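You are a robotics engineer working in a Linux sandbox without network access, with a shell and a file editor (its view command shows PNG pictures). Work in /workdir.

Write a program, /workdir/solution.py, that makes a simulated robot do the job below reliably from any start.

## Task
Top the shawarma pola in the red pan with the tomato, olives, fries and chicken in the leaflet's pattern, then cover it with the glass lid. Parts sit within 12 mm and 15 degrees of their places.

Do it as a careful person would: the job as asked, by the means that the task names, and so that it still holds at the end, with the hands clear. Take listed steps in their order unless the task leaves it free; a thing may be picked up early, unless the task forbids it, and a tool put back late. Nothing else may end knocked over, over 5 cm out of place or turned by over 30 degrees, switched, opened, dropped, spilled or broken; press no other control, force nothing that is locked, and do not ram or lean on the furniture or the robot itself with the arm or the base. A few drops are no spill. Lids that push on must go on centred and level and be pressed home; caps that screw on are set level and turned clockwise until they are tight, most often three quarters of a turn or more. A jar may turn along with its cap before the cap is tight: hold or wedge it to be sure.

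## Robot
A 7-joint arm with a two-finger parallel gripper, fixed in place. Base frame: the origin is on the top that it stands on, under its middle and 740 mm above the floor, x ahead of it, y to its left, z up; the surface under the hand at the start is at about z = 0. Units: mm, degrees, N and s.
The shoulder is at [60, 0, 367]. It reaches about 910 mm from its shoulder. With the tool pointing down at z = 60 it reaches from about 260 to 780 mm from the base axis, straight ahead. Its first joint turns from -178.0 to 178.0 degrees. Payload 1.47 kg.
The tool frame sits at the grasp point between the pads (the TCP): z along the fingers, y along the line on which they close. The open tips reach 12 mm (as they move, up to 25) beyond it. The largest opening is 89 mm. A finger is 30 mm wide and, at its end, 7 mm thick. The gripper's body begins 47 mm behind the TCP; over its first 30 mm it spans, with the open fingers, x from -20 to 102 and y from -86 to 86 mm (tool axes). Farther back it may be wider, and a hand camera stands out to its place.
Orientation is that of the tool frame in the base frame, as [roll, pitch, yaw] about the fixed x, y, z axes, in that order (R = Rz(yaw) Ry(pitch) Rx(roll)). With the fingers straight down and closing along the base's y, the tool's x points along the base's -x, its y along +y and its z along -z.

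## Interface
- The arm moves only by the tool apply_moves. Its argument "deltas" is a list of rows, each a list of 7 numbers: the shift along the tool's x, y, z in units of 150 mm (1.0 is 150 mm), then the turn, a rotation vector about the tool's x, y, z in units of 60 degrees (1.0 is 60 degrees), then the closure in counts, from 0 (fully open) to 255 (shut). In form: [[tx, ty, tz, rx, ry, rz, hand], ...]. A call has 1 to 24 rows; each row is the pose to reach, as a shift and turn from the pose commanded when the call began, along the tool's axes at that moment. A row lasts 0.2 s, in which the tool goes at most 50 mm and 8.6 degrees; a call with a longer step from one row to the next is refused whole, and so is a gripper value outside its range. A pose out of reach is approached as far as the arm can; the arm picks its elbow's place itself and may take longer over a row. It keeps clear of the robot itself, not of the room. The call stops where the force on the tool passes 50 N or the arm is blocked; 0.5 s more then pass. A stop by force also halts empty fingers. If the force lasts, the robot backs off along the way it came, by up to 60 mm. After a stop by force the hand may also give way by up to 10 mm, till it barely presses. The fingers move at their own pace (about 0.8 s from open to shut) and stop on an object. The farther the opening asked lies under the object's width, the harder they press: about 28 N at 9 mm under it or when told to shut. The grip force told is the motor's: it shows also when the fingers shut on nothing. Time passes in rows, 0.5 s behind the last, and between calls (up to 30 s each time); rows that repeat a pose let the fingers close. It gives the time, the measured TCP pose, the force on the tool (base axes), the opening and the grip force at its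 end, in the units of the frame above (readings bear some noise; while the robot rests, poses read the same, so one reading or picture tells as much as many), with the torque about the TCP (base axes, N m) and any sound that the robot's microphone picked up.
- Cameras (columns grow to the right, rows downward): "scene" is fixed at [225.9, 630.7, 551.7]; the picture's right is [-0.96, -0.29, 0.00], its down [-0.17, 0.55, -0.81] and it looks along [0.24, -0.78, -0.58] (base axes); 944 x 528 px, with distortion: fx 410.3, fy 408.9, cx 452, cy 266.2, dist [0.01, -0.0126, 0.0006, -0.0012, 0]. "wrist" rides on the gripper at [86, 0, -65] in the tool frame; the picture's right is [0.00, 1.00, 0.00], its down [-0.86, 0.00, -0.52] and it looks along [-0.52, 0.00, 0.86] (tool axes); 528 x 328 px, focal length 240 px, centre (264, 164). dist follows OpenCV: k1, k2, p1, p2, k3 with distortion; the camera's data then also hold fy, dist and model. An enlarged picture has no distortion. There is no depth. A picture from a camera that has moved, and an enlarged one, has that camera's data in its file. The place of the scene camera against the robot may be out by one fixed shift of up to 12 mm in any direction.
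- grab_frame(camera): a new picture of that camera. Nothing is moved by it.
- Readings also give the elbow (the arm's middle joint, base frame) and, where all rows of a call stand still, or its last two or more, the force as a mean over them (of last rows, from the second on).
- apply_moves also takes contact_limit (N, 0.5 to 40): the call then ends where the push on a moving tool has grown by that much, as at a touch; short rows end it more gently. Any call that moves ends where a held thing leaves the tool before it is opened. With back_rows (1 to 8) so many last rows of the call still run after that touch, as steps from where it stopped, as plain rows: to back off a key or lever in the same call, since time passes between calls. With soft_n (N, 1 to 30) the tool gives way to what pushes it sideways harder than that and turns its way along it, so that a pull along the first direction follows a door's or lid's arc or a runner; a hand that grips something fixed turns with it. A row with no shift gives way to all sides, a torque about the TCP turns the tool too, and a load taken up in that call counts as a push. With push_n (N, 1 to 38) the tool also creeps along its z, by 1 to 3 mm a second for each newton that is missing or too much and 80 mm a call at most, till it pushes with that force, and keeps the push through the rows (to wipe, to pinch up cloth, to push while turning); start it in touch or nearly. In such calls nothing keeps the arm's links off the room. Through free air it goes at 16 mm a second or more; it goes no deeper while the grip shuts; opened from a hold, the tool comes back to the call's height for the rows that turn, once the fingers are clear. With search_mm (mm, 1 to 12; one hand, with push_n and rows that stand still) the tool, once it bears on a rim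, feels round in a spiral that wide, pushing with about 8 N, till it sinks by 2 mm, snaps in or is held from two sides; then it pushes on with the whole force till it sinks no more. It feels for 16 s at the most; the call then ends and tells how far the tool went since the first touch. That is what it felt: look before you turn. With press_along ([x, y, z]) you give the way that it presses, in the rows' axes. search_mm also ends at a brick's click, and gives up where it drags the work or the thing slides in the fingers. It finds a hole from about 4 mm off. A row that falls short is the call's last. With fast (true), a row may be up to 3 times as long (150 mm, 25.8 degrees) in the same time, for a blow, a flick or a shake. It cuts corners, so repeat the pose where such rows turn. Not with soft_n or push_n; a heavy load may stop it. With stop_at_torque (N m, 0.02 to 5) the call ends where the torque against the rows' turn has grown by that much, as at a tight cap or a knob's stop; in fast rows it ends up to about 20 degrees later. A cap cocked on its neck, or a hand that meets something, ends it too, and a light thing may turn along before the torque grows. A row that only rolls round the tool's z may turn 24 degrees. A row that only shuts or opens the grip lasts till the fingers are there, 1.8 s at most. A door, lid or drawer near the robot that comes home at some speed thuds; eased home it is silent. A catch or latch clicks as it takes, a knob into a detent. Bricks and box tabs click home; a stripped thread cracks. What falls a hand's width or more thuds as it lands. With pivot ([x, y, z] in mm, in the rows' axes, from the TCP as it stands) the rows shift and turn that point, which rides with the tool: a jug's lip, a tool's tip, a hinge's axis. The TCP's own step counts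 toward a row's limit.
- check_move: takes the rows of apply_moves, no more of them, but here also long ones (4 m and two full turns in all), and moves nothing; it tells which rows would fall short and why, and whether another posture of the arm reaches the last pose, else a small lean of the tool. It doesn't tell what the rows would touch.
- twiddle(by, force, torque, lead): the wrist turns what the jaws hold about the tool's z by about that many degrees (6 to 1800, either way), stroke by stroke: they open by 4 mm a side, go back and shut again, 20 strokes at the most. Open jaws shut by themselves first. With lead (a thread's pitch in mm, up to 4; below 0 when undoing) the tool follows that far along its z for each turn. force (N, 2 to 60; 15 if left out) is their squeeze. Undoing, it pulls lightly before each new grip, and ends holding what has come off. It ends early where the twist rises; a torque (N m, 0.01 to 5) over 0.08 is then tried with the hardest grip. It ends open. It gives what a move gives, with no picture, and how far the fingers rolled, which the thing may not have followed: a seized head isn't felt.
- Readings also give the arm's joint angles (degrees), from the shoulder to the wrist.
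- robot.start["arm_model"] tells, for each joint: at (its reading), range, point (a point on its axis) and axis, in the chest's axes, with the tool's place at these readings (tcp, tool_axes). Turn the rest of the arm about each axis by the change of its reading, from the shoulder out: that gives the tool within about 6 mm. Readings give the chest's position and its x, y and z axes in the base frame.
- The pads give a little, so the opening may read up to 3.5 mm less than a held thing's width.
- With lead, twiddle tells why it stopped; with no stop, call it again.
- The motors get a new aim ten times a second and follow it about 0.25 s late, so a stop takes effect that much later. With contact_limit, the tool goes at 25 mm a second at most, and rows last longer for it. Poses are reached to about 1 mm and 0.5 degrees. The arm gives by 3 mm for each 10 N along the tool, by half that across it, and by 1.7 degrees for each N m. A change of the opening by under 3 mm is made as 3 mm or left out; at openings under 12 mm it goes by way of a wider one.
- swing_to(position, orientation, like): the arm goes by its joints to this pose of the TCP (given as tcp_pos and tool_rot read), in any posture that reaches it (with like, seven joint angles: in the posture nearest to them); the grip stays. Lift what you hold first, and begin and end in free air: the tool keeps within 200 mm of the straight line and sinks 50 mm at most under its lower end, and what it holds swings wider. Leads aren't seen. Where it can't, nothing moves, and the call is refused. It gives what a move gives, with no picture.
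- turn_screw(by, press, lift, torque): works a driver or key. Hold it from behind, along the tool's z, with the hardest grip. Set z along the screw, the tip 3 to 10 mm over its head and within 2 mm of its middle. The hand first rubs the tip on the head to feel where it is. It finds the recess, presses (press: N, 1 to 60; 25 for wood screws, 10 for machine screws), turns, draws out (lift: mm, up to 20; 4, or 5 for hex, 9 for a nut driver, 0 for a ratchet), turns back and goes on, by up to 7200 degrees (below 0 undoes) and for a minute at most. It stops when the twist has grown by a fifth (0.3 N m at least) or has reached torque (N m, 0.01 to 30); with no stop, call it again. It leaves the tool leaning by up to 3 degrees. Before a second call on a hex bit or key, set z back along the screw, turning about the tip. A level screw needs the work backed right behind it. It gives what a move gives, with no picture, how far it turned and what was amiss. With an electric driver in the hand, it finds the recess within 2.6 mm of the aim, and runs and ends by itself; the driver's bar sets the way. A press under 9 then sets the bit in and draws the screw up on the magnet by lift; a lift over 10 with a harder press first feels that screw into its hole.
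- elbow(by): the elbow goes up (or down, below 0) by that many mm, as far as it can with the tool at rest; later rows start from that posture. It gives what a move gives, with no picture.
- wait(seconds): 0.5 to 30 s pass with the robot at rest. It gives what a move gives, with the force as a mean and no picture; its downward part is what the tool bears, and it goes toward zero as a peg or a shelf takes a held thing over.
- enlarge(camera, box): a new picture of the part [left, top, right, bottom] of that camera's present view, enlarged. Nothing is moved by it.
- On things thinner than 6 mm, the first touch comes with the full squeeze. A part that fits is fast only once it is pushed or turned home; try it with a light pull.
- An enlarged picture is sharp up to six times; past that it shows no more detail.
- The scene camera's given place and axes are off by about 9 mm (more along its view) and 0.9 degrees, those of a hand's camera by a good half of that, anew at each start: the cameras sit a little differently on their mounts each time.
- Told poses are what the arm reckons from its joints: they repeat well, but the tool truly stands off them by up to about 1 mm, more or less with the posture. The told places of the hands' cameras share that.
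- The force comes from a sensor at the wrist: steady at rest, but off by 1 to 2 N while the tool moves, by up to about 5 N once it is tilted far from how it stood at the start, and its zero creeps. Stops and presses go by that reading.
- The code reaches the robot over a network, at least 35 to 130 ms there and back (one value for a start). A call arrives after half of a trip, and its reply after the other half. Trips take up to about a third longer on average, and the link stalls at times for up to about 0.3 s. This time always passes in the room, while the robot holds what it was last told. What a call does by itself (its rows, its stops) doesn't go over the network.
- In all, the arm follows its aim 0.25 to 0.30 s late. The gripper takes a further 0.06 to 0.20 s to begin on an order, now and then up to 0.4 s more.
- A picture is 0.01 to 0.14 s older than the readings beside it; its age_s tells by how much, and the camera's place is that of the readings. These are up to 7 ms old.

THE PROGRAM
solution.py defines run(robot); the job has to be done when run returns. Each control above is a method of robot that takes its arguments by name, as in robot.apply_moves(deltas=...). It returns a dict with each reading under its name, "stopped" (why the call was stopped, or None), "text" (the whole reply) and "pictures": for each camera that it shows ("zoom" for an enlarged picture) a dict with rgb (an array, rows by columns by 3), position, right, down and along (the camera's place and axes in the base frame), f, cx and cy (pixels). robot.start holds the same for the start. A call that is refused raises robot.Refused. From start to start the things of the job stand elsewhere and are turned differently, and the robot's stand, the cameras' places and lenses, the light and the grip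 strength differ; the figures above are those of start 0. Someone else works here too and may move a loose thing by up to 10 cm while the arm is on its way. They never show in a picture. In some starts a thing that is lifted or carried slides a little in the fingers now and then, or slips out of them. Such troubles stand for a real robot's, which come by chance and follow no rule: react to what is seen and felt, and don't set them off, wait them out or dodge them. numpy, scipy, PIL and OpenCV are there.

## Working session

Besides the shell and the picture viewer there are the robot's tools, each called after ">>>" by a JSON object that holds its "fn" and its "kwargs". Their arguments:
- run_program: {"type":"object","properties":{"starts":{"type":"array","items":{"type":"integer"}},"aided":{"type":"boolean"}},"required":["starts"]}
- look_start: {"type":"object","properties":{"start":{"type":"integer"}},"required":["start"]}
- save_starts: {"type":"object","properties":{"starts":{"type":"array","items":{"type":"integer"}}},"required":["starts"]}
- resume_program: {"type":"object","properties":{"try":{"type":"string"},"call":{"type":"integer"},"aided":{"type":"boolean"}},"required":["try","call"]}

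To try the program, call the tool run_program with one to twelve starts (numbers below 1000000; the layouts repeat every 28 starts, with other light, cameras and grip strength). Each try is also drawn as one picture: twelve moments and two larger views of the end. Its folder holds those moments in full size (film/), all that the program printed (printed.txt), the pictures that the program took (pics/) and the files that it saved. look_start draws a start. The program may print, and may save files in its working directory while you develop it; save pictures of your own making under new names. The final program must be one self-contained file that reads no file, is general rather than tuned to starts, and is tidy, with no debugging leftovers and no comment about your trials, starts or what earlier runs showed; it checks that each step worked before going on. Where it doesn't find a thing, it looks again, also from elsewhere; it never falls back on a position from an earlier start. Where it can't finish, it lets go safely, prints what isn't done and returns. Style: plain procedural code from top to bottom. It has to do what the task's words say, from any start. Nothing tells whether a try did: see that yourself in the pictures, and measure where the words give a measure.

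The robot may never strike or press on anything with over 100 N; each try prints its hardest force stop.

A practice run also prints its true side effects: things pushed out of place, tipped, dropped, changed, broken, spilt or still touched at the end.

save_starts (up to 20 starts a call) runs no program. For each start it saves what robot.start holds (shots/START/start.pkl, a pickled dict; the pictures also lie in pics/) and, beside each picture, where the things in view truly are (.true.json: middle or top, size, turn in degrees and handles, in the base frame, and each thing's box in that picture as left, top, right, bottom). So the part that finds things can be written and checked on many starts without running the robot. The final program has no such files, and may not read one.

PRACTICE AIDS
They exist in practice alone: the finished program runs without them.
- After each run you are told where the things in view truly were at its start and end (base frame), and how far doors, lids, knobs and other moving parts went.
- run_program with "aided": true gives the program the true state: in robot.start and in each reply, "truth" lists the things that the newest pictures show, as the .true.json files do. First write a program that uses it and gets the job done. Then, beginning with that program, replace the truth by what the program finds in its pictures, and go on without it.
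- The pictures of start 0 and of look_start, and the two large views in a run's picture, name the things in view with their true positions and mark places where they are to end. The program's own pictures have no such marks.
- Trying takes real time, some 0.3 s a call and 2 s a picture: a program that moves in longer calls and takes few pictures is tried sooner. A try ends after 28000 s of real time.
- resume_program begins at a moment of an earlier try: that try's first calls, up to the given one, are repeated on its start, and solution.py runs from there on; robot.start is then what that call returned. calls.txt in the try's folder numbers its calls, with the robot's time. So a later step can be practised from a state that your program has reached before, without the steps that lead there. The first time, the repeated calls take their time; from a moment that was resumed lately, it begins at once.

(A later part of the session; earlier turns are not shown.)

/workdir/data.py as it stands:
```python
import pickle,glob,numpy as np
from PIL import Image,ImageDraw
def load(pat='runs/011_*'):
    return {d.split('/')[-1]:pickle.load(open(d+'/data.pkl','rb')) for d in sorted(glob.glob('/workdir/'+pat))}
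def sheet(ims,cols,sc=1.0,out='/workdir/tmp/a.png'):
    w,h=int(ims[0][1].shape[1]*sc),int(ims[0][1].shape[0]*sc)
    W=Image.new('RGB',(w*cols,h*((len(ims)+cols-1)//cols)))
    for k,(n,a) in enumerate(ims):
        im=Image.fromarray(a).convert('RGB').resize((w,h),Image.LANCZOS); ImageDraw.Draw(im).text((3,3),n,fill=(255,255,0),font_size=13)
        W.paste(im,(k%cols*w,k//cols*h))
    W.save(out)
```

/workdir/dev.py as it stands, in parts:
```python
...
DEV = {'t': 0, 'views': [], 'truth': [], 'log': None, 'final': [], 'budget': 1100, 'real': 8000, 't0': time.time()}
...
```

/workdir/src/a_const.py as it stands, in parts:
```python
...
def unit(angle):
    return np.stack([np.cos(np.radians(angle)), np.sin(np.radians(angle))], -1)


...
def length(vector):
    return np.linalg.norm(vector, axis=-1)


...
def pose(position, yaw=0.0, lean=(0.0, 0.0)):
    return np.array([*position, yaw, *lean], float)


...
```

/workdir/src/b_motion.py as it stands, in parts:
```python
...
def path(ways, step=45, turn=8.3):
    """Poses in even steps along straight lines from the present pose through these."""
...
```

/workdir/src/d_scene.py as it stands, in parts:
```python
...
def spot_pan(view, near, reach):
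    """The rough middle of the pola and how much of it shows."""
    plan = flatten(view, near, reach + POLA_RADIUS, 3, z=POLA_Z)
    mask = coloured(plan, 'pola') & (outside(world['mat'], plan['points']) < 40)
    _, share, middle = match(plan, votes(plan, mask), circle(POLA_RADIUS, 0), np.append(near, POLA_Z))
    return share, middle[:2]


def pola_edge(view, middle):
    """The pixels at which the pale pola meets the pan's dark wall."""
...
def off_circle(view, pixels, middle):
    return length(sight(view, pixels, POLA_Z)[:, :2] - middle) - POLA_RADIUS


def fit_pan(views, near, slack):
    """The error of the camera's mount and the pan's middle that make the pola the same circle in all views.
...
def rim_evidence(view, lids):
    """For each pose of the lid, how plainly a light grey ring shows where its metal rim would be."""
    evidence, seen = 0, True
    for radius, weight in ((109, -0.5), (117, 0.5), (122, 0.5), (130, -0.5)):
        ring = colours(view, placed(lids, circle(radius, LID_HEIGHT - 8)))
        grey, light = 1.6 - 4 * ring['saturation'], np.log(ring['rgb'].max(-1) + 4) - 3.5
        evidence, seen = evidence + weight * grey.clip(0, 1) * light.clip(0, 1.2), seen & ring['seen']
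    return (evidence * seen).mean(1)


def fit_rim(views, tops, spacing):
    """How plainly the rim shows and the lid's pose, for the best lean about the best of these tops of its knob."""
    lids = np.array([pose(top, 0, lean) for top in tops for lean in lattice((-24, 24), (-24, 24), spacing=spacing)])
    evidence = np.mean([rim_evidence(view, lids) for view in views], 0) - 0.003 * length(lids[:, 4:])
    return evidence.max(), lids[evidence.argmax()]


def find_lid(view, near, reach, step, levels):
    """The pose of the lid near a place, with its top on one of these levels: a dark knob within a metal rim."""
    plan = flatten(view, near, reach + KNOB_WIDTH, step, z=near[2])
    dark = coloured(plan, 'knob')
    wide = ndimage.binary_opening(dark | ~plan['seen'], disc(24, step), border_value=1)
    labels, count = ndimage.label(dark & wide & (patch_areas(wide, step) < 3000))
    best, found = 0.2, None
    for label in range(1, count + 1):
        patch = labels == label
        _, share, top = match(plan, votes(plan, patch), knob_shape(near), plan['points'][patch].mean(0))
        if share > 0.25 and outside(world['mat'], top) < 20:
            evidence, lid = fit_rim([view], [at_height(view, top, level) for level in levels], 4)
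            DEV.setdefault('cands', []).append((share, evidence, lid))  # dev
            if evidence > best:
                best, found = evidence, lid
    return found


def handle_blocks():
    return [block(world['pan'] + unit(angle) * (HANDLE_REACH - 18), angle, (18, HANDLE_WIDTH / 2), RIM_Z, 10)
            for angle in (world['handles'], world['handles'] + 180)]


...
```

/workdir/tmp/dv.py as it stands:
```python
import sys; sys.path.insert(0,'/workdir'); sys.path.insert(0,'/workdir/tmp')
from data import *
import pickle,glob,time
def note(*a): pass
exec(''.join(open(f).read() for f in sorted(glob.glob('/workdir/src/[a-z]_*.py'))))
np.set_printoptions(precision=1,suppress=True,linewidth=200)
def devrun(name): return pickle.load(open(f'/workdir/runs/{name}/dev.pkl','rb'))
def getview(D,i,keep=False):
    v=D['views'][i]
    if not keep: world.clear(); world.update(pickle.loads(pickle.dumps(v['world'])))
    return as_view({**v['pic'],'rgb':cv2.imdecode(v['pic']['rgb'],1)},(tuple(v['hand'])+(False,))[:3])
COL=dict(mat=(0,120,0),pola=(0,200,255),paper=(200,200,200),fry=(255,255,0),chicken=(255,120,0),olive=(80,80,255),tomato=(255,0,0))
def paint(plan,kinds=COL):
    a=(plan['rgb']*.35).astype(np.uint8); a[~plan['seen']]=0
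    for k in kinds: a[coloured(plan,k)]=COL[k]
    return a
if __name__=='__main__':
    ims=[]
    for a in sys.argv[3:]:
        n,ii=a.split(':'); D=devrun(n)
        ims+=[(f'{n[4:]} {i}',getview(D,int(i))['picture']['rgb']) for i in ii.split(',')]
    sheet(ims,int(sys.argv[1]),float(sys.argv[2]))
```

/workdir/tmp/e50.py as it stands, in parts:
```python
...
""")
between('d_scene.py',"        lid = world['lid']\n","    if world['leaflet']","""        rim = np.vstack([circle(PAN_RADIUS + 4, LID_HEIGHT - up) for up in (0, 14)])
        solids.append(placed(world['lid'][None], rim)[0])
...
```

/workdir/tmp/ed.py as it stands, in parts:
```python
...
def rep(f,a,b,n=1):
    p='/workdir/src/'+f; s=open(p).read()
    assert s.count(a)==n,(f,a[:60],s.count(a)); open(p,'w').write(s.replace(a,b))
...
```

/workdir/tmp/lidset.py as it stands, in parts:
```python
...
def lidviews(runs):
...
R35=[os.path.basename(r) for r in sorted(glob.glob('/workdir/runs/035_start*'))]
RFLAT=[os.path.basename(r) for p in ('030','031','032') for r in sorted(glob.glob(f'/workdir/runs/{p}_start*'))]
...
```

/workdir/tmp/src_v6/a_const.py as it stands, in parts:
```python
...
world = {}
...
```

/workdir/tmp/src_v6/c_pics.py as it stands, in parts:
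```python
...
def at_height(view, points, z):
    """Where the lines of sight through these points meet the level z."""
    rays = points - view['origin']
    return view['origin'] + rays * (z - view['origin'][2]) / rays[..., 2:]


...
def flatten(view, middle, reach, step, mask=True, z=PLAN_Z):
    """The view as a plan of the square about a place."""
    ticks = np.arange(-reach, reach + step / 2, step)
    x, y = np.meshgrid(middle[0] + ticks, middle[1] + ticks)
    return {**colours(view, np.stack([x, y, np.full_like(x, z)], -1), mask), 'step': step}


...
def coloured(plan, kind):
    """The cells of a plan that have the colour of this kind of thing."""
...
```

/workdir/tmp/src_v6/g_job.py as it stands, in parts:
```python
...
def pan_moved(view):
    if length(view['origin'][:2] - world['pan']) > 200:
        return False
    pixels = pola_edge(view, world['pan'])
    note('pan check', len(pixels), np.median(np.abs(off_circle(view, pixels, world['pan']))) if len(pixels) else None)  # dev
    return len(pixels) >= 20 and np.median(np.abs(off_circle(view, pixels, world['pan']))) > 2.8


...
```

```bash
cd /workdir; grep -n "lid" runs/022_start52/log.txt | cut -c1-160 | tail -8; python3 - <<E
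import sys; sys.path.insert(0,'tmp')
import dv
from dv import *
dv.DEV={}
ims=[]
for r,i,top in (('022_start52',133,(906,1,70)),('022_start75',117,(897,-28,70)),('031_start3',8,(891,-67,70)),('028_start146',127,(886,-42,70)),('035_start3',8,(891,-67,70)),('035_start2',8,(872,-45,70))):
    D=devrun(r); v=getview(D,i); dv.DEV['cands']=[]
    f=find_lid(v,pose(top),60,0.7,np.arange(60,136,5)); print(r,dv.DEV['cands'],f, fit_rim([v],[top],4))
    plan=flatten(v,top,140,0.7,z=70); a=plan['rgb'].astype(np.uint8); b=a.copy(); b[coloured(plan,'knob')]=(255,0,255)
    ims+=[(r,a),(r,b)]
sheet(ims,4,1)
E
```

```text
413: 657.3 c503 lid [906.1   0.7  10. ] None
416: 660.6 c509 lid [906.5   0.6  10. ] [905.8  -0.1  10. ]
417: 660.6 c509 lid levels 12 0.51 10 0.99 [906.5   0.6  70. ] [905.8  -0.1  70. ]
418: 660.6 c509 lid at [906.3   0.4  10. ] [348.8  45.8]
419: 666.2 c513 lid gripped [896.6   0.4  75.1   0.   40.    0. ] 37.7 27.9
426: 687.4 c526 lid [555.6 -44.9  59. ] [556.3 -44.2  59. ]
428: 687.4 c526 lid levels 60 0.68 59 0.99 [555.6 -44.9 119. ] [556.3 -44.2 119. ]
429: 687.4 c526 lid at [555.8 -44.7  59. ] [-1.7  0.7]
022_start52 [] None (np.float64(0.7190331220626831), array([906.,   1.,  70.,   0.,   0.,   0.]))
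022_start75 [(np.float32(0.66316175), np.float64(0.3219211786645402), array([909.5, -22.9, 110. ,   0. , -12. ,   8. ])), (np.float32(0.7035261), np.float64(0.7914560437202454), array([899.1, -28.7,  70. ,   0. ,   0. ,   0. ]))] [899.1 -28.7  70.    0.    0.    0. ] (np.float64(0.7178037166595459), array([897., -28.,  70.,   0.,   0.,   0.]))
031_start3 [(np.float32(0.60041094), np.float64(0.2760914653199662), array([913.7, -76. , 105. ,   0. , -12. ,  -8. ])), (np.float32(0.6968085), np.float64(0.7732449173927307), array([893.1, -65.6,  70. ,   0. ,   0. ,   0. ]))] [893.1 -65.6  70.    0.    0.    0. ] (np.float64(0.7057114243507385), array([891., -67.,  70.,   0.,   0.,   0.]))
028_start146 [(np.float32(0.7008929), np.float64(0.7247364521026611), array([887.4, -43.4,  70. ,   0. ,   0. ,   0. ]))] [887.4 -43.4  70.    0.    0.    0. ] (np.float64(0.7208540439605713), array([886., -42.,  70.,   0.,   0.,   0.]))
035_start3 [(np.float32(0.61954635), np.float64(0.24323693568821367), array([949.3, -40.3,  60. ,   0. , -16. ,  -8. ])), (np.float32(0.6626462), np.float64(0.7539705038070679), array([893.8, -66.3,  70. ,   0. ,   0. ,   0. ]))] [893.8 -66.3  70.    0.    0.    0. ] (np.float64(0.7290371656417847), array([891., -67.,  70.,   0.,   0.,   0.]))
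035_start2 [(np.float32(0.71527153), np.float64(0.28765225410461426), array([875.5, -44.3,  70. ,   0. ,   0. ,   0. ])), (np.float32(0.28915814), np.float64(0.21010757423964088), array([889.1, -53. , 105. ,   0. ,  -8. ,  -8. ]))] [875.5 -44.3  70.    0.    0.    0. ] (np.float64(0.316610187292099), array([872., -45.,  70.,   0.,   0.,   0.]))
```

View /workdir/tmp/a.png

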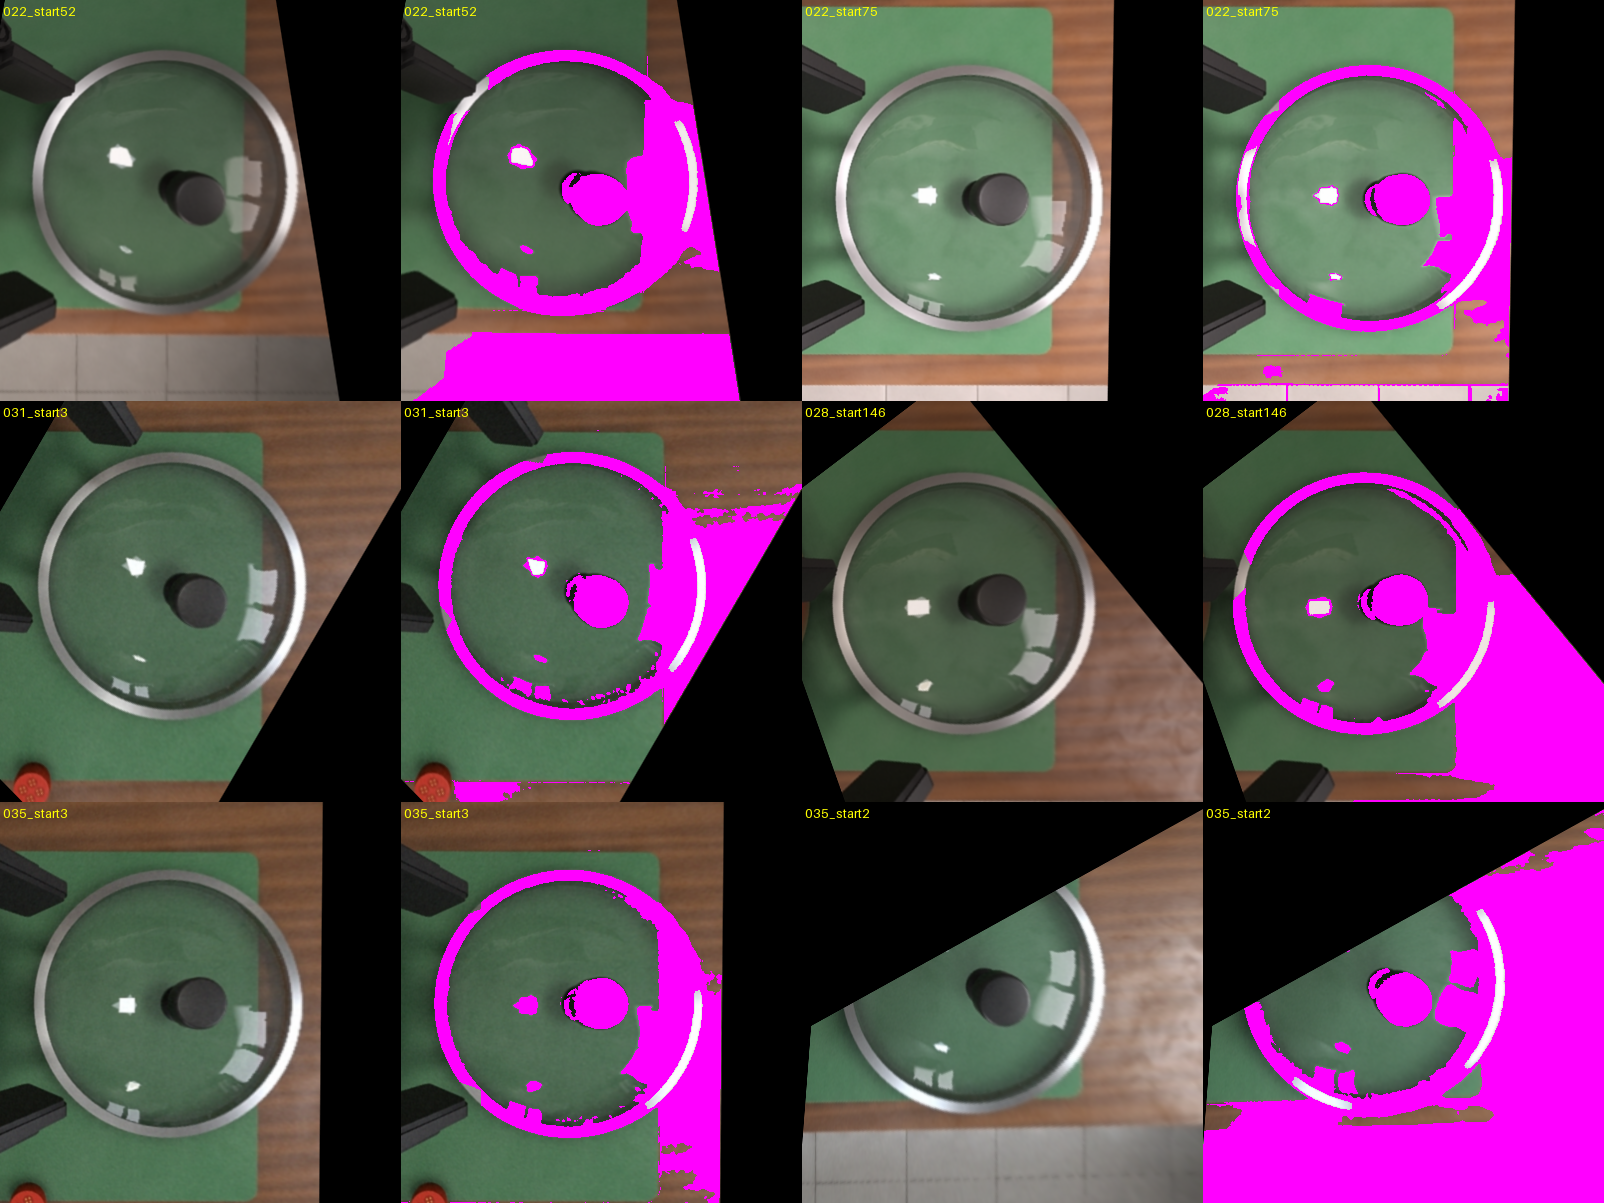

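```bash
cd /workdir; cat > tmp/e51.py <<'E'
import sys; sys.path.insert(0,'/workdir/tmp')
from ed import *
rep('d_scene.py',"np.log(ring['rgb'].max(-1) + 4) - 3.5","np.log(ring['rgb'].max(-1) + 4) - world['white'][1] + 1.2")
rep('d_scene.py',"if share > 0.25 and outside","if share > 0.15 and outside")
rep('d_scene.py','''def handle_blocks''','''def measure_lid(views, sightings):
    """The lid's pose from its knob in a steep and a slanted view and its rim in both, or None if they disagree."""
    levels = np.arange(PARKED_Z - 10, SEATED_Z + 17)[:, None]
    steep, slanted = (at_height(view, lid[:3], levels) for view, lid in zip(views, sightings))
    tops = ((2 * steep + slanted) / 3)[length(steep - slanted) < 8]
    if not len(tops):
        return None
    evidence, lid = fit_rim(views, tops, 2)
    DEV['joint'] = evidence  # dev
    return lid if evidence > 0.25 else None


def handle_blocks''')
rep('d_scene.py','''    evidence = np.mean([rim_evidence(view, lids) for view in views], 0) - 0.003 * length(lids[:, 4:])
''','''    at_rest = np.isin(lids[:, 2], (PARKED_Z, SEATED_Z)) & (length(lids[:, 4:]) == 0)
    evidence = np.mean([rim_evidence(view, lids) for view in views], 0) + 0.06 * at_rest
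''')
rep('d_scene.py','at_rest = np.isin','lying = np.isin'); rep('d_scene.py','0.06 * at_rest','0.06 * lying')
E
python3 tmp/e51.py
cat > tmp/lid4.py <<'E'
import sys; sys.path.insert(0,'/workdir/tmp')
import dv
from lidset import *
from multiprocessing import Pool
dv.DEV={}
LEVELS=np.arange(60,136,5)
def job(r):
    V=list(lidviews([r])); out=[]
    for (_,i,a,lid),(_,j,b,lid2) in zip(V,V[1:]):
        ra,rb=a['origin']-lid[:3],b['origin']-lid[:3]
        if j!=i+1 or length(lid-lid2)>0.1 or not(length(rb)<205 and 200<length(ra)<262) or ra@rb/length(ra)/length(rb)>0.93: continue
        near=pose((*lid[:2],70 if lid[2]<75 else 119))
        f=find_lid(a,near,150,1,LEVELS); g=None if f is None else find_lid(b,f,60,0.7,LEVELS)
        t=time.process_time()
        m=None if g is None else measure_lid([a,b],[f,g])
        out.append((r,i,lid,f,m,dv.DEV.get('joint'),world['white'][1],time.process_time()-t))
    return out
if __name__=='__main__':
    runs=R35+RFLAT+[os.path.basename(r) for p in ('022','028') for r in sorted(glob.glob(f'/workdir/runs/{p}_start*'))]
    with Pool(2) as p: res=sum(p.map(job,runs),[])
    groups={'mat':[],'seat':[],'tilt':[]}
    for r,i,lid,f,m,e,w,t in res:
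        if m is None: print('MISS',r,i,lid,f); continue
        g='mat' if lid[2]<75 else 'seat' if r[:3]!='035' else 'tilt'
        groups[g].append(np.r_[e,length((m-lid)[:2]),abs(m-lid)[2],length((m-lid)[4:]),w,t])
        if g=='tilt' or abs(m-lid)[2:].max()>0.9: print(g,r,i,lid,round(e,2),m-lid)
    for g,a in groups.items():
        a=np.array(a); print(g,len(a),'e xy z lean white cpu'); print('  mean',a.mean(0).round(2).tolist()); print('  max ',a.max(0).round(2).tolist()); print('  min ',a.min(0).round(2).tolist())
E
time python3 tmp/lid4.py
```

```text
tilt 035_start1 10 [561.9 -44.2 121.8   0.    6.    0.4] 0.53 [ 2.1  1.2 -0.8  0.   0.  -0.4]
tilt 035_start10 10 [682.3 -84.9 105.4   0.  -18.2   5.6] 0.61 [-0.5  0.2  0.6  0.   0.2  0.4]
tilt 035_start11 10 [703.2 -27.9 103.5   0.  -17.9  -2.1] 0.65 [-1.1  0.5  0.5  0.  -0.1  0.1]
tilt 035_start13 10 [ 740.9 -101.6   99.8    0.   -15.2    5. ] 0.61 [-0.7  0.7 -0.8  0.   1.2 -1. ]
tilt 035_start15 10 [589. -30. 125.   0.  -0.  -0.] 0.53 [ 0.5 -0.9 -2.   0.   0.   0. ]
tilt 035_start16 10 [779.9  33.2  97.1   0.  -13.4  -4.2] 0.52 [-1.   1.6 -0.1  0.   1.4  0.2]
tilt 035_start3 10 [694.8   1.9 103.5   0.  -17.1  -5.6] 0.66 [ 1.6 -0.3  1.5  0.  -0.9 -0.4]
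tilt 035_start4 10 [562.9 -44.6 122.7   0.    7.9   1.2] 0.52 [ 1.6 -0.5 -0.7  0.  -1.9 -1.2]
tilt 035_start5 10 [691.7 -28.9 105.4   0.  -18.9  -2.1] 0.78 [-0.6  1.2 -0.4  0.   0.9  0.1]
tilt 035_start7 10 [556.5 -45.6 122.    0.    2.9  -0.7] 0.52 [ 0.9  0.2  2.   0.  -0.9  0.7]
tilt 035_start8 10 [663.6 -25.1 109.    0.  -20.7  -3.7] 0.8 [-1.1  1.8 -1.   0.   0.7 -0.3]
seat 030_start13 10 [555.5 -37.9 122.    0.   -0.9   1.8] 0.49 [ 0.6  0.9  1.   0.  -1.1  0.2]
seat 030_start177 10 [550.7 -48.6 122.    0.   -1.3  -2.7] 0.42 [ 0.6 -0.4  2.   0.  -0.7  0.7]
seat 030_start4 10 [549.2 -48.  122.    0.   -2.3  -1.9] 0.58 [ 0.6 -0.3  1.   0.   0.3 -0.1]
seat 031_start15 12 [547.5 -46.7 122.    0.   -3.   -0.5] 0.52 [ 0.1 -0.1 -1.   0.   1.   0.5]
seat 032_start19 10 [555.  -45.  122.    0.    2.    0.1] 0.51 [ 1.   0.2  1.   0.   0.  -0.1]
seat 032_start19 13 [555.2 -42.7 122.    0.    1.5   1.3] 0.55 [-0.1 -0.  -3.   0.  -1.5 -1.3]
MISS 022_start52 132 [906.   2.  70.   0.  -0.  -0.] [906.   1.  70.   0.   0.   0.]
seat 022_start58 121 [556.9 -89.8 121.9   0.    2.1   3.4] 0.45 [ 1.9 -0.7 -1.9  0.  -0.1 -1.4]
mat 57 e xy z lean white cpu
  mean [0.69, 1.34, 0.0, 0.0, 4.64, 0.94]
  max  [0.87, 3.0, 0.0, 0.0, 4.93, 1.14]
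  min  [0.48, 0.23, 0.0, 0.0, 4.41, 0.7]
seat 45 e xy z lean white cpu
  mean [0.56, 1.2, 0.24, 0.15, 4.64, 1.08]
  max  [0.68, 2.63, 2.98, 2.0, 4.93, 1.27]
  min  [0.42, 0.04, 0.0, 0.0, 4.41, 0.94]
tilt 11 e xy z lean white cpu
  mean [0.61, 1.43, 0.95, 0.9, 4.63, 1.03]
  max  [0.8, 2.43, 2.04, 2.27, 4.84, 1.26]
  min  [0.52, 0.53, 0.11, 0.0, 4.43, 0.9]
real	1m39.977s
user	2m49.122s
sys	0m9.958s
```

```bash
cd /workdir; cat > tmp/lid5.py <<'E'
import sys; sys.path.insert(0,'/workdir/tmp')
import dv
from lidset import *
from multiprocessing import Pool
dv.DEV={}
def job(r):
    D=devrun(r); out=[]
    for i,v in enumerate(D['views']):
        L=[t for t in v['truth'] if 'lid' in t['name']]
        if not L or 'handles' not in v['world'] or v['pic']['f']>300: continue
        c=np.array(L[0]['centre']); pan=v['world']['pan'].copy()
        if length(c[:2]-pan)>200: continue
        view=getview(D,i)
        if length(view['origin'][:2]-pan)>200: continue
        kind='held' if c[2]>100 else 'tilt' if r[:3]=='035' else 'seat'
        px=pola_edge(view,pan); off=np.median(np.abs(off_circle(view,px,pan))) if len(px) else np.nan
        f=fit_pan([view],pan,0.5); e0=np.nan if f is None else length(f[6:]-pan)
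        res=[]
        if kind=='held' or i in(9,10):
          for d,a in ((8,30),(30,120),(60,200),(90,300),(90,0)):
            world['pan']=pan+d*unit(a); m=pan_moved(view); f=fit_pan([view],world['pan'],0.5) if m else None
            res.append(-1 if not m else -2 if f is None else round(length(f[6:]-pan),1))
        out.append((kind,r,i,len(px),off,e0,res))
    return out
if __name__=='__main__':
    runs=R35+RFLAT[::2]+[os.path.basename(r) for p in ('022','028') for r in sorted(glob.glob(f'/workdir/runs/{p}_start*'))]
    with Pool(2) as p: res=sum(p.map(job,runs),[])
    for k in ('held','tilt','seat'):
        R=[x for x in res if x[0]==k]; a=np.array([x[3:6] for x in R]); print(k,len(R),'min',np.nanmin(a,0),'median',np.nanmedian(a,0),'max',np.nanmax(a,0),'nofit',np.isnan(a[:,2]).sum())
        for x in R:
            if x[4]>2 or x[5]>2.5 or any(e<0 or e>2.5 for e in x[6]): print('  ',x[1:4],np.round(x[4:6],1),[float(e) for e in x[6]])
E
time python3 tmp/lid5.py
```

```text
held 34 min [68.   0.3  0.3] median [72.   5.4  0.7] max [74.   8.9  1.1] nofit 32
   ('030_start10', 9, 70) [5.8 nan] [-2.0, -2.0, -2.0, -2.0, -2.0]
   ('030_start11', 9, 72) [7.6 nan] [-2.0, -2.0, -2.0, -2.0, -2.0]
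   ('030_start177', 9, 71) [7.3 nan] [-2.0, -2.0, -2.0, -2.0, -2.0]
   ('030_start3', 11, 71) [5.3 nan] [-2.0, -2.0, -2.0, -2.0, -2.0]
   ('031_start13', 9, 70) [7.5 nan] [-2.0, -2.0, -2.0, -2.0, -2.0]
   ('031_start177', 9, 72) [1.2 nan] [-2.0, -2.0, -2.0, -2.0, -2.0]
   ('031_start3', 9, 72) [ 1. nan] [-2.0, -2.0, -2.0, -2.0, -2.0]
   ('032_start15', 9, 72) [0.7 nan] [-2.0, -2.0, -2.0, -2.0, -2.0]
   ('032_start17', 9, 74) [7.1 nan] [-2.0, -2.0, -2.0, -2.0, -2.0]
   ('032_start19', 12, 74) [8.1 nan] [-2.0, -2.0, -2.0, -2.0, -2.0]
   ('032_start23', 9, 72) [0.8 nan] [-2.0, -2.0, -2.0, -2.0, -2.0]
   ('022_start41', 122, 70) [8.3 nan] [-2.0, -2.0, -2.0, -2.0, -2.0]
   ('022_start52', 136, 70) [5.8 nan] [-2.0, -2.0, -2.0, -2.0, -2.0]
   ('022_start54', 116, 73) [1.3 nan] [-2.0, -2.0, -2.0, -2.0, -2.0]
   ('022_start56', 119, 69) [0.5 nan] [-2.0, -2.0, -2.0, -2.0, -2.0]
   ('022_start58', 120, 69) [7.2 nan] [-2.0, -2.0, -2.0, -2.0, -2.0]
   ('022_start58', 123, 70) [ 7. nan] [-2.0, -2.0, -2.0, -2.0, -2.0]
   ('022_start65', 165, 73) [1.3 nan] [-2.0, -2.0, -2.0, -2.0, -2.0]
   ('022_start75', 118, 71) [ 1. nan] [-2.0, -2.0, -2.0, -2.0, -2.0]
   ('022_start77', 117, 72) [8.2 nan] [-2.0, -2.0, -2.0, -2.0, -2.0]
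   ('022_start83', 118, 68) [0.7 nan] [-2.0, -2.0, -2.0, -2.0, -2.0]
   ('028_start108', 120, 73) [0.3 nan] [-2.0, -2.0, -2.0, -2.0, -2.0]
   ('028_start140', 116, 73) [ 7. nan] [-2.0, -2.0, -2.0, -2.0, -2.0]
   ('028_start146', 128, 69) [6.5 nan] [-2.0, -2.0, -2.0, -2.0, -2.0]
   ('028_start158', 124, 71) [ 2. nan] [-2.0, -2.0, -2.0, -2.0, -2.0]
   ('028_start85', 127, 70) [6.5 nan] [-2.0, -2.0, -2.0, -2.0, -2.0]
   ('028_start86', 114, 74) [0.6 nan] [-2.0, -2.0, -2.0, -2.0, -2.0]
   ('028_start87', 251, 72) [8.9 nan] [-2.0, -2.0, -2.0, -2.0, -2.0]
   ('028_start88', 152, 74) [0.9 nan] [-2.0, -2.0, -2.0, -2.0, -2.0]
   ('028_start89', 118, 70) [1.3 nan] [-2.0, -2.0, -2.0, -2.0, -2.0]
   ('028_start94', 119, 72) [5.5 nan] [-2.0, -2.0, -2.0, -2.0, -2.0]
   ('028_start99', 115, 68) [6.9 nan] [-2.0, -2.0, -2.0, -2.0, -2.0]
tilt 48 min [22.   0.2  0.1] median [81.   0.7  0.5] max [116.    6.5   1.5] nofit 27
   ('035_start1', 9, 84) [5.9 nan] [-2.0, -2.0, -2.0, -2.0, -2.0]
   ('035_start1', 10, 85) [6.5 nan] [-2.0, -2.0, -2.0, -2.0, -2.0]
   ('035_start1', 14, 79) [3.1 nan] []
   ('035_start10', 10, 80) [0.7 0.5] [0.5, -1.0, -1.0, 0.5, 0.5]
   ('035_start11', 10, 81) [0.2 0.8] [0.8, -1.0, -1.0, 0.8, 0.8]
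   ('035_start11', 11, 36) [3.5 nan] []
   ('035_start15', 9, 94) [0.3 nan] [-2.0, -2.0, -2.0, -2.0, -2.0]
   ('035_start15', 10, 98) [0.4 nan] [-2.0, -2.0, -2.0, -2.0, -2.0]
   ('035_start15', 12, 85) [3.7 nan] []
   ('035_start3', 10, 79) [0.2 0.4] [0.4, -1.0, -1.0, 0.4, 0.4]
   ('035_start4', 9, 88) [1.7 nan] [-2.0, -2.0, -2.0, -2.0, -2.0]
   ('035_start4', 10, 88) [ 2. nan] [-2.0, -2.0, -2.0, -2.0, -2.0]
   ('035_start5', 10, 83) [0.4 1.1] [1.1, 1.1, -1.0, 1.1, 1.1]
   ('035_start7', 9, 83) [0.8 nan] [-2.0, -2.0, -2.0, -2.0, -2.0]
   ('035_start7', 10, 87) [0.8 nan] [-2.0, -2.0, -2.0, -2.0, -2.0]
   ('035_start7', 11, 116) [2.2 nan] []
   ('035_start8', 9, 91) [0.6 0.7] [0.7, 0.7, -1.0, 0.7, 0.7]
   ('035_start8', 10, 86) [0.3 0.3] [0.3, 0.3, -1.0, 0.3, 0.3]
seat 68 min [76.   0.2  0. ] median [80.   0.8  0.4] max [111.    8.2   2.1] nofit 40
   ('030_start11', 11, 77) [6.8 nan] []
   ('030_start3', 13, 77) [8.2 nan] []
   ('031_start13', 11, 76) [ 7. nan] []
   ('031_start3', 11, 77) [ 8. nan] []
   ('032_start19', 11, 77) [ 6. nan] []
   ('032_start19', 14, 108) [2.7 nan] []
   ('022_start54', 118, 76) [7.4 nan] []
   ('022_start58', 121, 80) [3.9 nan] []
   ('022_start58', 122, 102) [ 8. nan] []
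   ('022_start75', 120, 77) [7.2 nan] []
   ('022_start83', 120, 93) [5.4 nan] []
   ('028_start158', 126, 78) [6.1 nan] []
   ('028_start99', 117, 93) [4.4 nan] []
real	0m12.004s
user	0m20.458s
sys	0m0.496s
```

```bash
cd /workdir; cat > tmp/lid6.py <<'E'
import sys; sys.path.insert(0,'/workdir/tmp')
import dv
from lidset import *
from multiprocessing import Pool
dv.DEV={}
def job(r):
    D=devrun(r); out=[]
    for i,v in enumerate(D['views']):
        L=[t for t in v['truth'] if 'lid' in t['name']]
        if not L or 'handles' not in v['world'] or v['pic']['f']>300: continue
        c=np.array(L[0]['centre']); pan=v['world']['pan'].copy()
        if length(c[:2]-pan)>250: continue
        view=getview(D,i); off=length(view['origin'][:2]-pan)
        if off>260: continue
        kind='held' if c[2]>100 else 'tilt' if r[:3]=='035' else 'seat'
        s,m=spot_pan(view,pan+[31,-43],120)
        out.append((kind,r,i,off,s,length(m-pan),m-pan))
    return out
if __name__=='__main__':
    runs=R35+RFLAT+[os.path.basename(r) for p in ('021','022','028') for r in sorted(glob.glob(f'/workdir/runs/{p}_start*'))]
    with Pool(2) as p: res=sum(p.map(job,runs),[])
    for k in ('held','tilt','seat'):
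        R=[x for x in res if x[0]==k]; a=np.array([x[3:6] for x in R]); print(k,len(R),'off share err: min',a.min(0).round(2).tolist(),'median',np.median(a,0).round(2).tolist(),'max',a.max(0).round(2).tolist())
        for x in R:
            if x[5]>4.5: print('  ',x[1:3],np.round(x[3:6],2).tolist(),x[6])
E
time python3 tmp/lid6.py
```

```text
held 45 off share err: min [9.29, 0.26, 2.24] median [16.32, 0.33, 5.1] max [22.5, 0.39, 11.18]
   ('030_start10', 9) [11.41, 0.33, 5.1] [-5. -1.]
   ('030_start108', 9) [19.28, 0.35, 8.06] [-8. -1.]
   ('030_start11', 9) [15.37, 0.35, 8.06] [-8. -1.]
   ('030_start13', 9) [13.28, 0.35, 5.1] [-5. -1.]
   ('030_start177', 9) [14.39, 0.32, 11.05] [-11.  -1.]
   ('030_start3', 11) [18.21, 0.35, 5.1] [-5. -1.]
   ('030_start4', 9) [13.26, 0.33, 5.1] [-5. -1.]
   ('031_start13', 9) [14.17, 0.33, 8.06] [-8. -1.]
   ('031_start15', 11) [22.5, 0.37, 8.06] [-8. -1.]
   ('031_start177', 9) [13.47, 0.33, 8.06] [-8. -1.]
   ('031_start22', 9) [14.7, 0.35, 5.1] [-5. -1.]
   ('031_start3', 9) [17.1, 0.36, 5.1] [-5. -1.]
   ('031_start4', 9) [13.86, 0.33, 8.06] [-8. -1.]
   ('032_start15', 9) [21.99, 0.39, 5.1] [-5. -1.]
   ('032_start16', 9) [14.69, 0.34, 8.06] [-8. -1.]
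   ('032_start17', 9) [16.66, 0.35, 11.05] [-11.  -1.]
   ('032_start177', 11) [13.02, 0.35, 5.1] [-5. -1.]
   ('032_start19', 12) [20.82, 0.36, 8.06] [-8. -1.]
   ('032_start21', 9) [16.13, 0.36, 5.1] [-5. -1.]
   ('032_start23', 9) [22.32, 0.37, 5.1] [-5. -1.]
   ('032_start25', 9) [21.9, 0.31, 8.06] [-8. -1.]
   ('022_start41', 122) [12.93, 0.3, 8.06] [-8. -1.]
   ('022_start52', 136) [14.3, 0.27, 5.1] [-5. -1.]
   ('022_start54', 116) [18.01, 0.33, 8.06] [-8. -1.]
   ('022_start56', 119) [16.8, 0.28, 5.1] [-5. -1.]
   ('022_start58', 120) [13.15, 0.28, 8.06] [-8. -1.]
   ('022_start58', 123) [12.58, 0.28, 11.05] [-11.  -1.]
   ('022_start77', 117) [15.84, 0.27, 8.06] [-8. -1.]
   ('022_start83', 118) [9.29, 0.28, 5.1] [-5. -1.]
   ('028_start140', 116) [16.73, 0.33, 8.06] [-8. -1.]
   ('028_start146', 128) [18.11, 0.27, 5.1] [-5. -1.]
   ('028_start158', 124) [14.11, 0.26, 8.06] [-8. -1.]
   ('028_start85', 127) [16.32, 0.32, 5.1] [-5. -1.]
   ('028_start86', 114) [22.44, 0.31, 5.1] [-5. -1.]
   ('028_start87', 251) [16.81, 0.31, 11.18] [-11.   2.]
   ('028_start88', 152) [19.69, 0.38, 5.1] [-5. -1.]
   ('028_start89', 118) [11.01, 0.31, 5.1] [-5. -1.]
   ('028_start99', 115) [12.59, 0.27, 8.06] [-8. -1.]
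tilt 60 off share err: min [8.98, 0.11, 1.41] median [102.05, 0.67, 4.12] max [254.52, 0.8, 17.46]
   ('035_start1', 13) [247.88, 0.68, 17.03] [-17.  -1.]
   ('035_start10', 11) [73.46, 0.2, 5.39] [-2.  5.]
   ('035_start10', 13) [247.02, 0.58, 11.05] [-11.  -1.]
   ('035_start11', 11) [92.17, 0.18, 17.46] [  7. -16.]
   ('035_start11', 13) [249.0, 0.67, 5.39] [-5.  2.]
   ('035_start13', 9) [224.97, 0.77, 5.39] [-5.  2.]
   ('035_start13', 10) [236.91, 0.69, 9.43] [-8.  5.]
   ('035_start13', 11) [140.89, 0.23, 5.1] [-5. -1.]
   ('035_start13', 12) [105.52, 0.41, 6.4] [-5. -4.]
   ('035_start13', 13) [247.72, 0.71, 8.25] [-8.  2.]
   ('035_start16', 11) [180.91, 0.11, 10.63] [-8. -7.]
   ('035_start16', 12) [102.11, 0.4, 14.14] [-14.   2.]
   ('035_start16', 13) [247.64, 0.66, 11.05] [-11.  -1.]
   ('035_start3', 11) [87.59, 0.18, 8.06] [ 7. -4.]
   ('035_start3', 13) [248.18, 0.68, 5.1] [-5. -1.]
   ('035_start4', 9) [73.36, 0.66, 7.07] [ 7. -1.]
   ('035_start4', 10) [70.58, 0.67, 7.07] [ 7. -1.]
   ('035_start4', 13) [254.52, 0.64, 14.04] [-14.  -1.]
   ('035_start4', 14) [47.64, 0.57, 7.28] [7. 2.]
   ('035_start7', 9) [59.31, 0.74, 11.05] [-11.  -1.]
   ('035_start7', 10) [68.38, 0.76, 11.05] [-11.  -1.]
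   ('035_start7', 14) [52.28, 0.7, 11.05] [-11.  -1.]
seat 90 off share err: min [42.33, 0.31, 1.41] median [53.3, 0.63, 4.61] max [79.54, 0.8, 21.26]
   ('030_start10', 11) [74.13, 0.75, 8.06] [-8. -1.]
   ('030_start108', 11) [63.74, 0.6, 8.94] [-8. -4.]
   ('030_start11', 11) [57.73, 0.58, 8.94] [-8. -4.]
   ('030_start13', 11) [64.58, 0.58, 8.06] [-8. -1.]
   ('030_start177', 11) [65.34, 0.52, 17.2] [-14. -10.]
   ('030_start2', 11) [56.06, 0.59, 8.06] [-8. -1.]
   ('030_start3', 13) [61.5, 0.56, 11.7] [-11.  -4.]
   ('030_start4', 11) [61.87, 0.65, 14.56] [-14.  -4.]
   ('031_start13', 11) [61.16, 0.57, 11.05] [-11.  -1.]
   ('031_start177', 11) [72.34, 0.74, 8.94] [-8. -4.]
   ('031_start22', 11) [53.3, 0.77, 8.06] [-8. -1.]
   ('031_start3', 11) [60.29, 0.56, 11.7] [-11.  -4.]
   ('031_start4', 11) [69.79, 0.73, 8.94] [-8. -4.]
   ('032_start15', 11) [53.3, 0.76, 11.7] [-11.  -4.]
   ('032_start16', 11) [61.74, 0.56, 11.7] [-11.  -4.]
   ('032_start17', 11) [49.62, 0.77, 11.7] [-11.  -4.]
   ('032_start177', 13) [72.11, 0.74, 8.06] [-8. -1.]
   ('032_start19', 14) [49.26, 0.8, 5.39] [-5.  2.]
   ('032_start21', 10) [52.48, 0.67, 8.06] [ 4. -7.]
   ('032_start21', 11) [61.74, 0.53, 21.26] [-14. -16.]
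   ('032_start23', 11) [49.93, 0.79, 8.94] [-8. -4.]
   ('032_start25', 11) [55.29, 0.51, 5.39] [-5.  2.]
   ('022_start41', 124) [71.75, 0.69, 8.06] [-8. -1.]
   ('022_start52', 138) [66.89, 0.47, 11.7] [-11.  -4.]
   ('022_start54', 118) [64.04, 0.45, 6.4] [-5. -4.]
   ('022_start56', 121) [70.72, 0.61, 5.1] [-5. -1.]
   ('022_start58', 125) [71.58, 0.66, 8.06] [-8. -1.]
   ('022_start65', 166) [54.28, 0.6, 7.07] [ 7. -1.]
   ('022_start65', 167) [54.43, 0.7, 8.06] [-8. -1.]
   ('022_start75', 120) [62.23, 0.42, 8.94] [-8. -4.]
   ('022_start77', 119) [70.9, 0.65, 8.06] [-8. -1.]
   ('022_start83', 120) [79.54, 0.67, 5.1] [-5. -1.]
   ('028_start107', 116) [54.9, 0.71, 8.6] [-5. -7.]
   ('028_start108', 122) [53.5, 0.67, 8.06] [-8. -1.]
   ('028_start140', 118) [61.27, 0.47, 5.1] [-5. -1.]
   ('028_start146', 130) [70.45, 0.63, 8.06] [-8. -1.]
   ('028_start158', 126) [66.63, 0.37, 8.94] [-8. -4.]
   ('028_start85', 129) [58.66, 0.5, 8.06] [-8. -1.]
   ('028_start86', 116) [50.54, 0.66, 8.06] [-8. -1.]
   ('028_start87', 253) [49.31, 0.67, 8.94] [-8. -4.]
   ('028_start88', 154) [49.5, 0.7, 8.94] [-8. -4.]
   ('028_start89', 119) [47.42, 0.64, 17.12] [-17.   2.]
   ('028_start89', 120) [78.03, 0.72, 6.4] [-5. -4.]
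   ('028_start94', 121) [63.4, 0.31, 10.63] [-8. -7.]
   ('028_start99', 117) [76.84, 0.68, 6.4] [-5. -4.]
real	0m3.705s
user	0m4.551s
sys	0m0.882s
```

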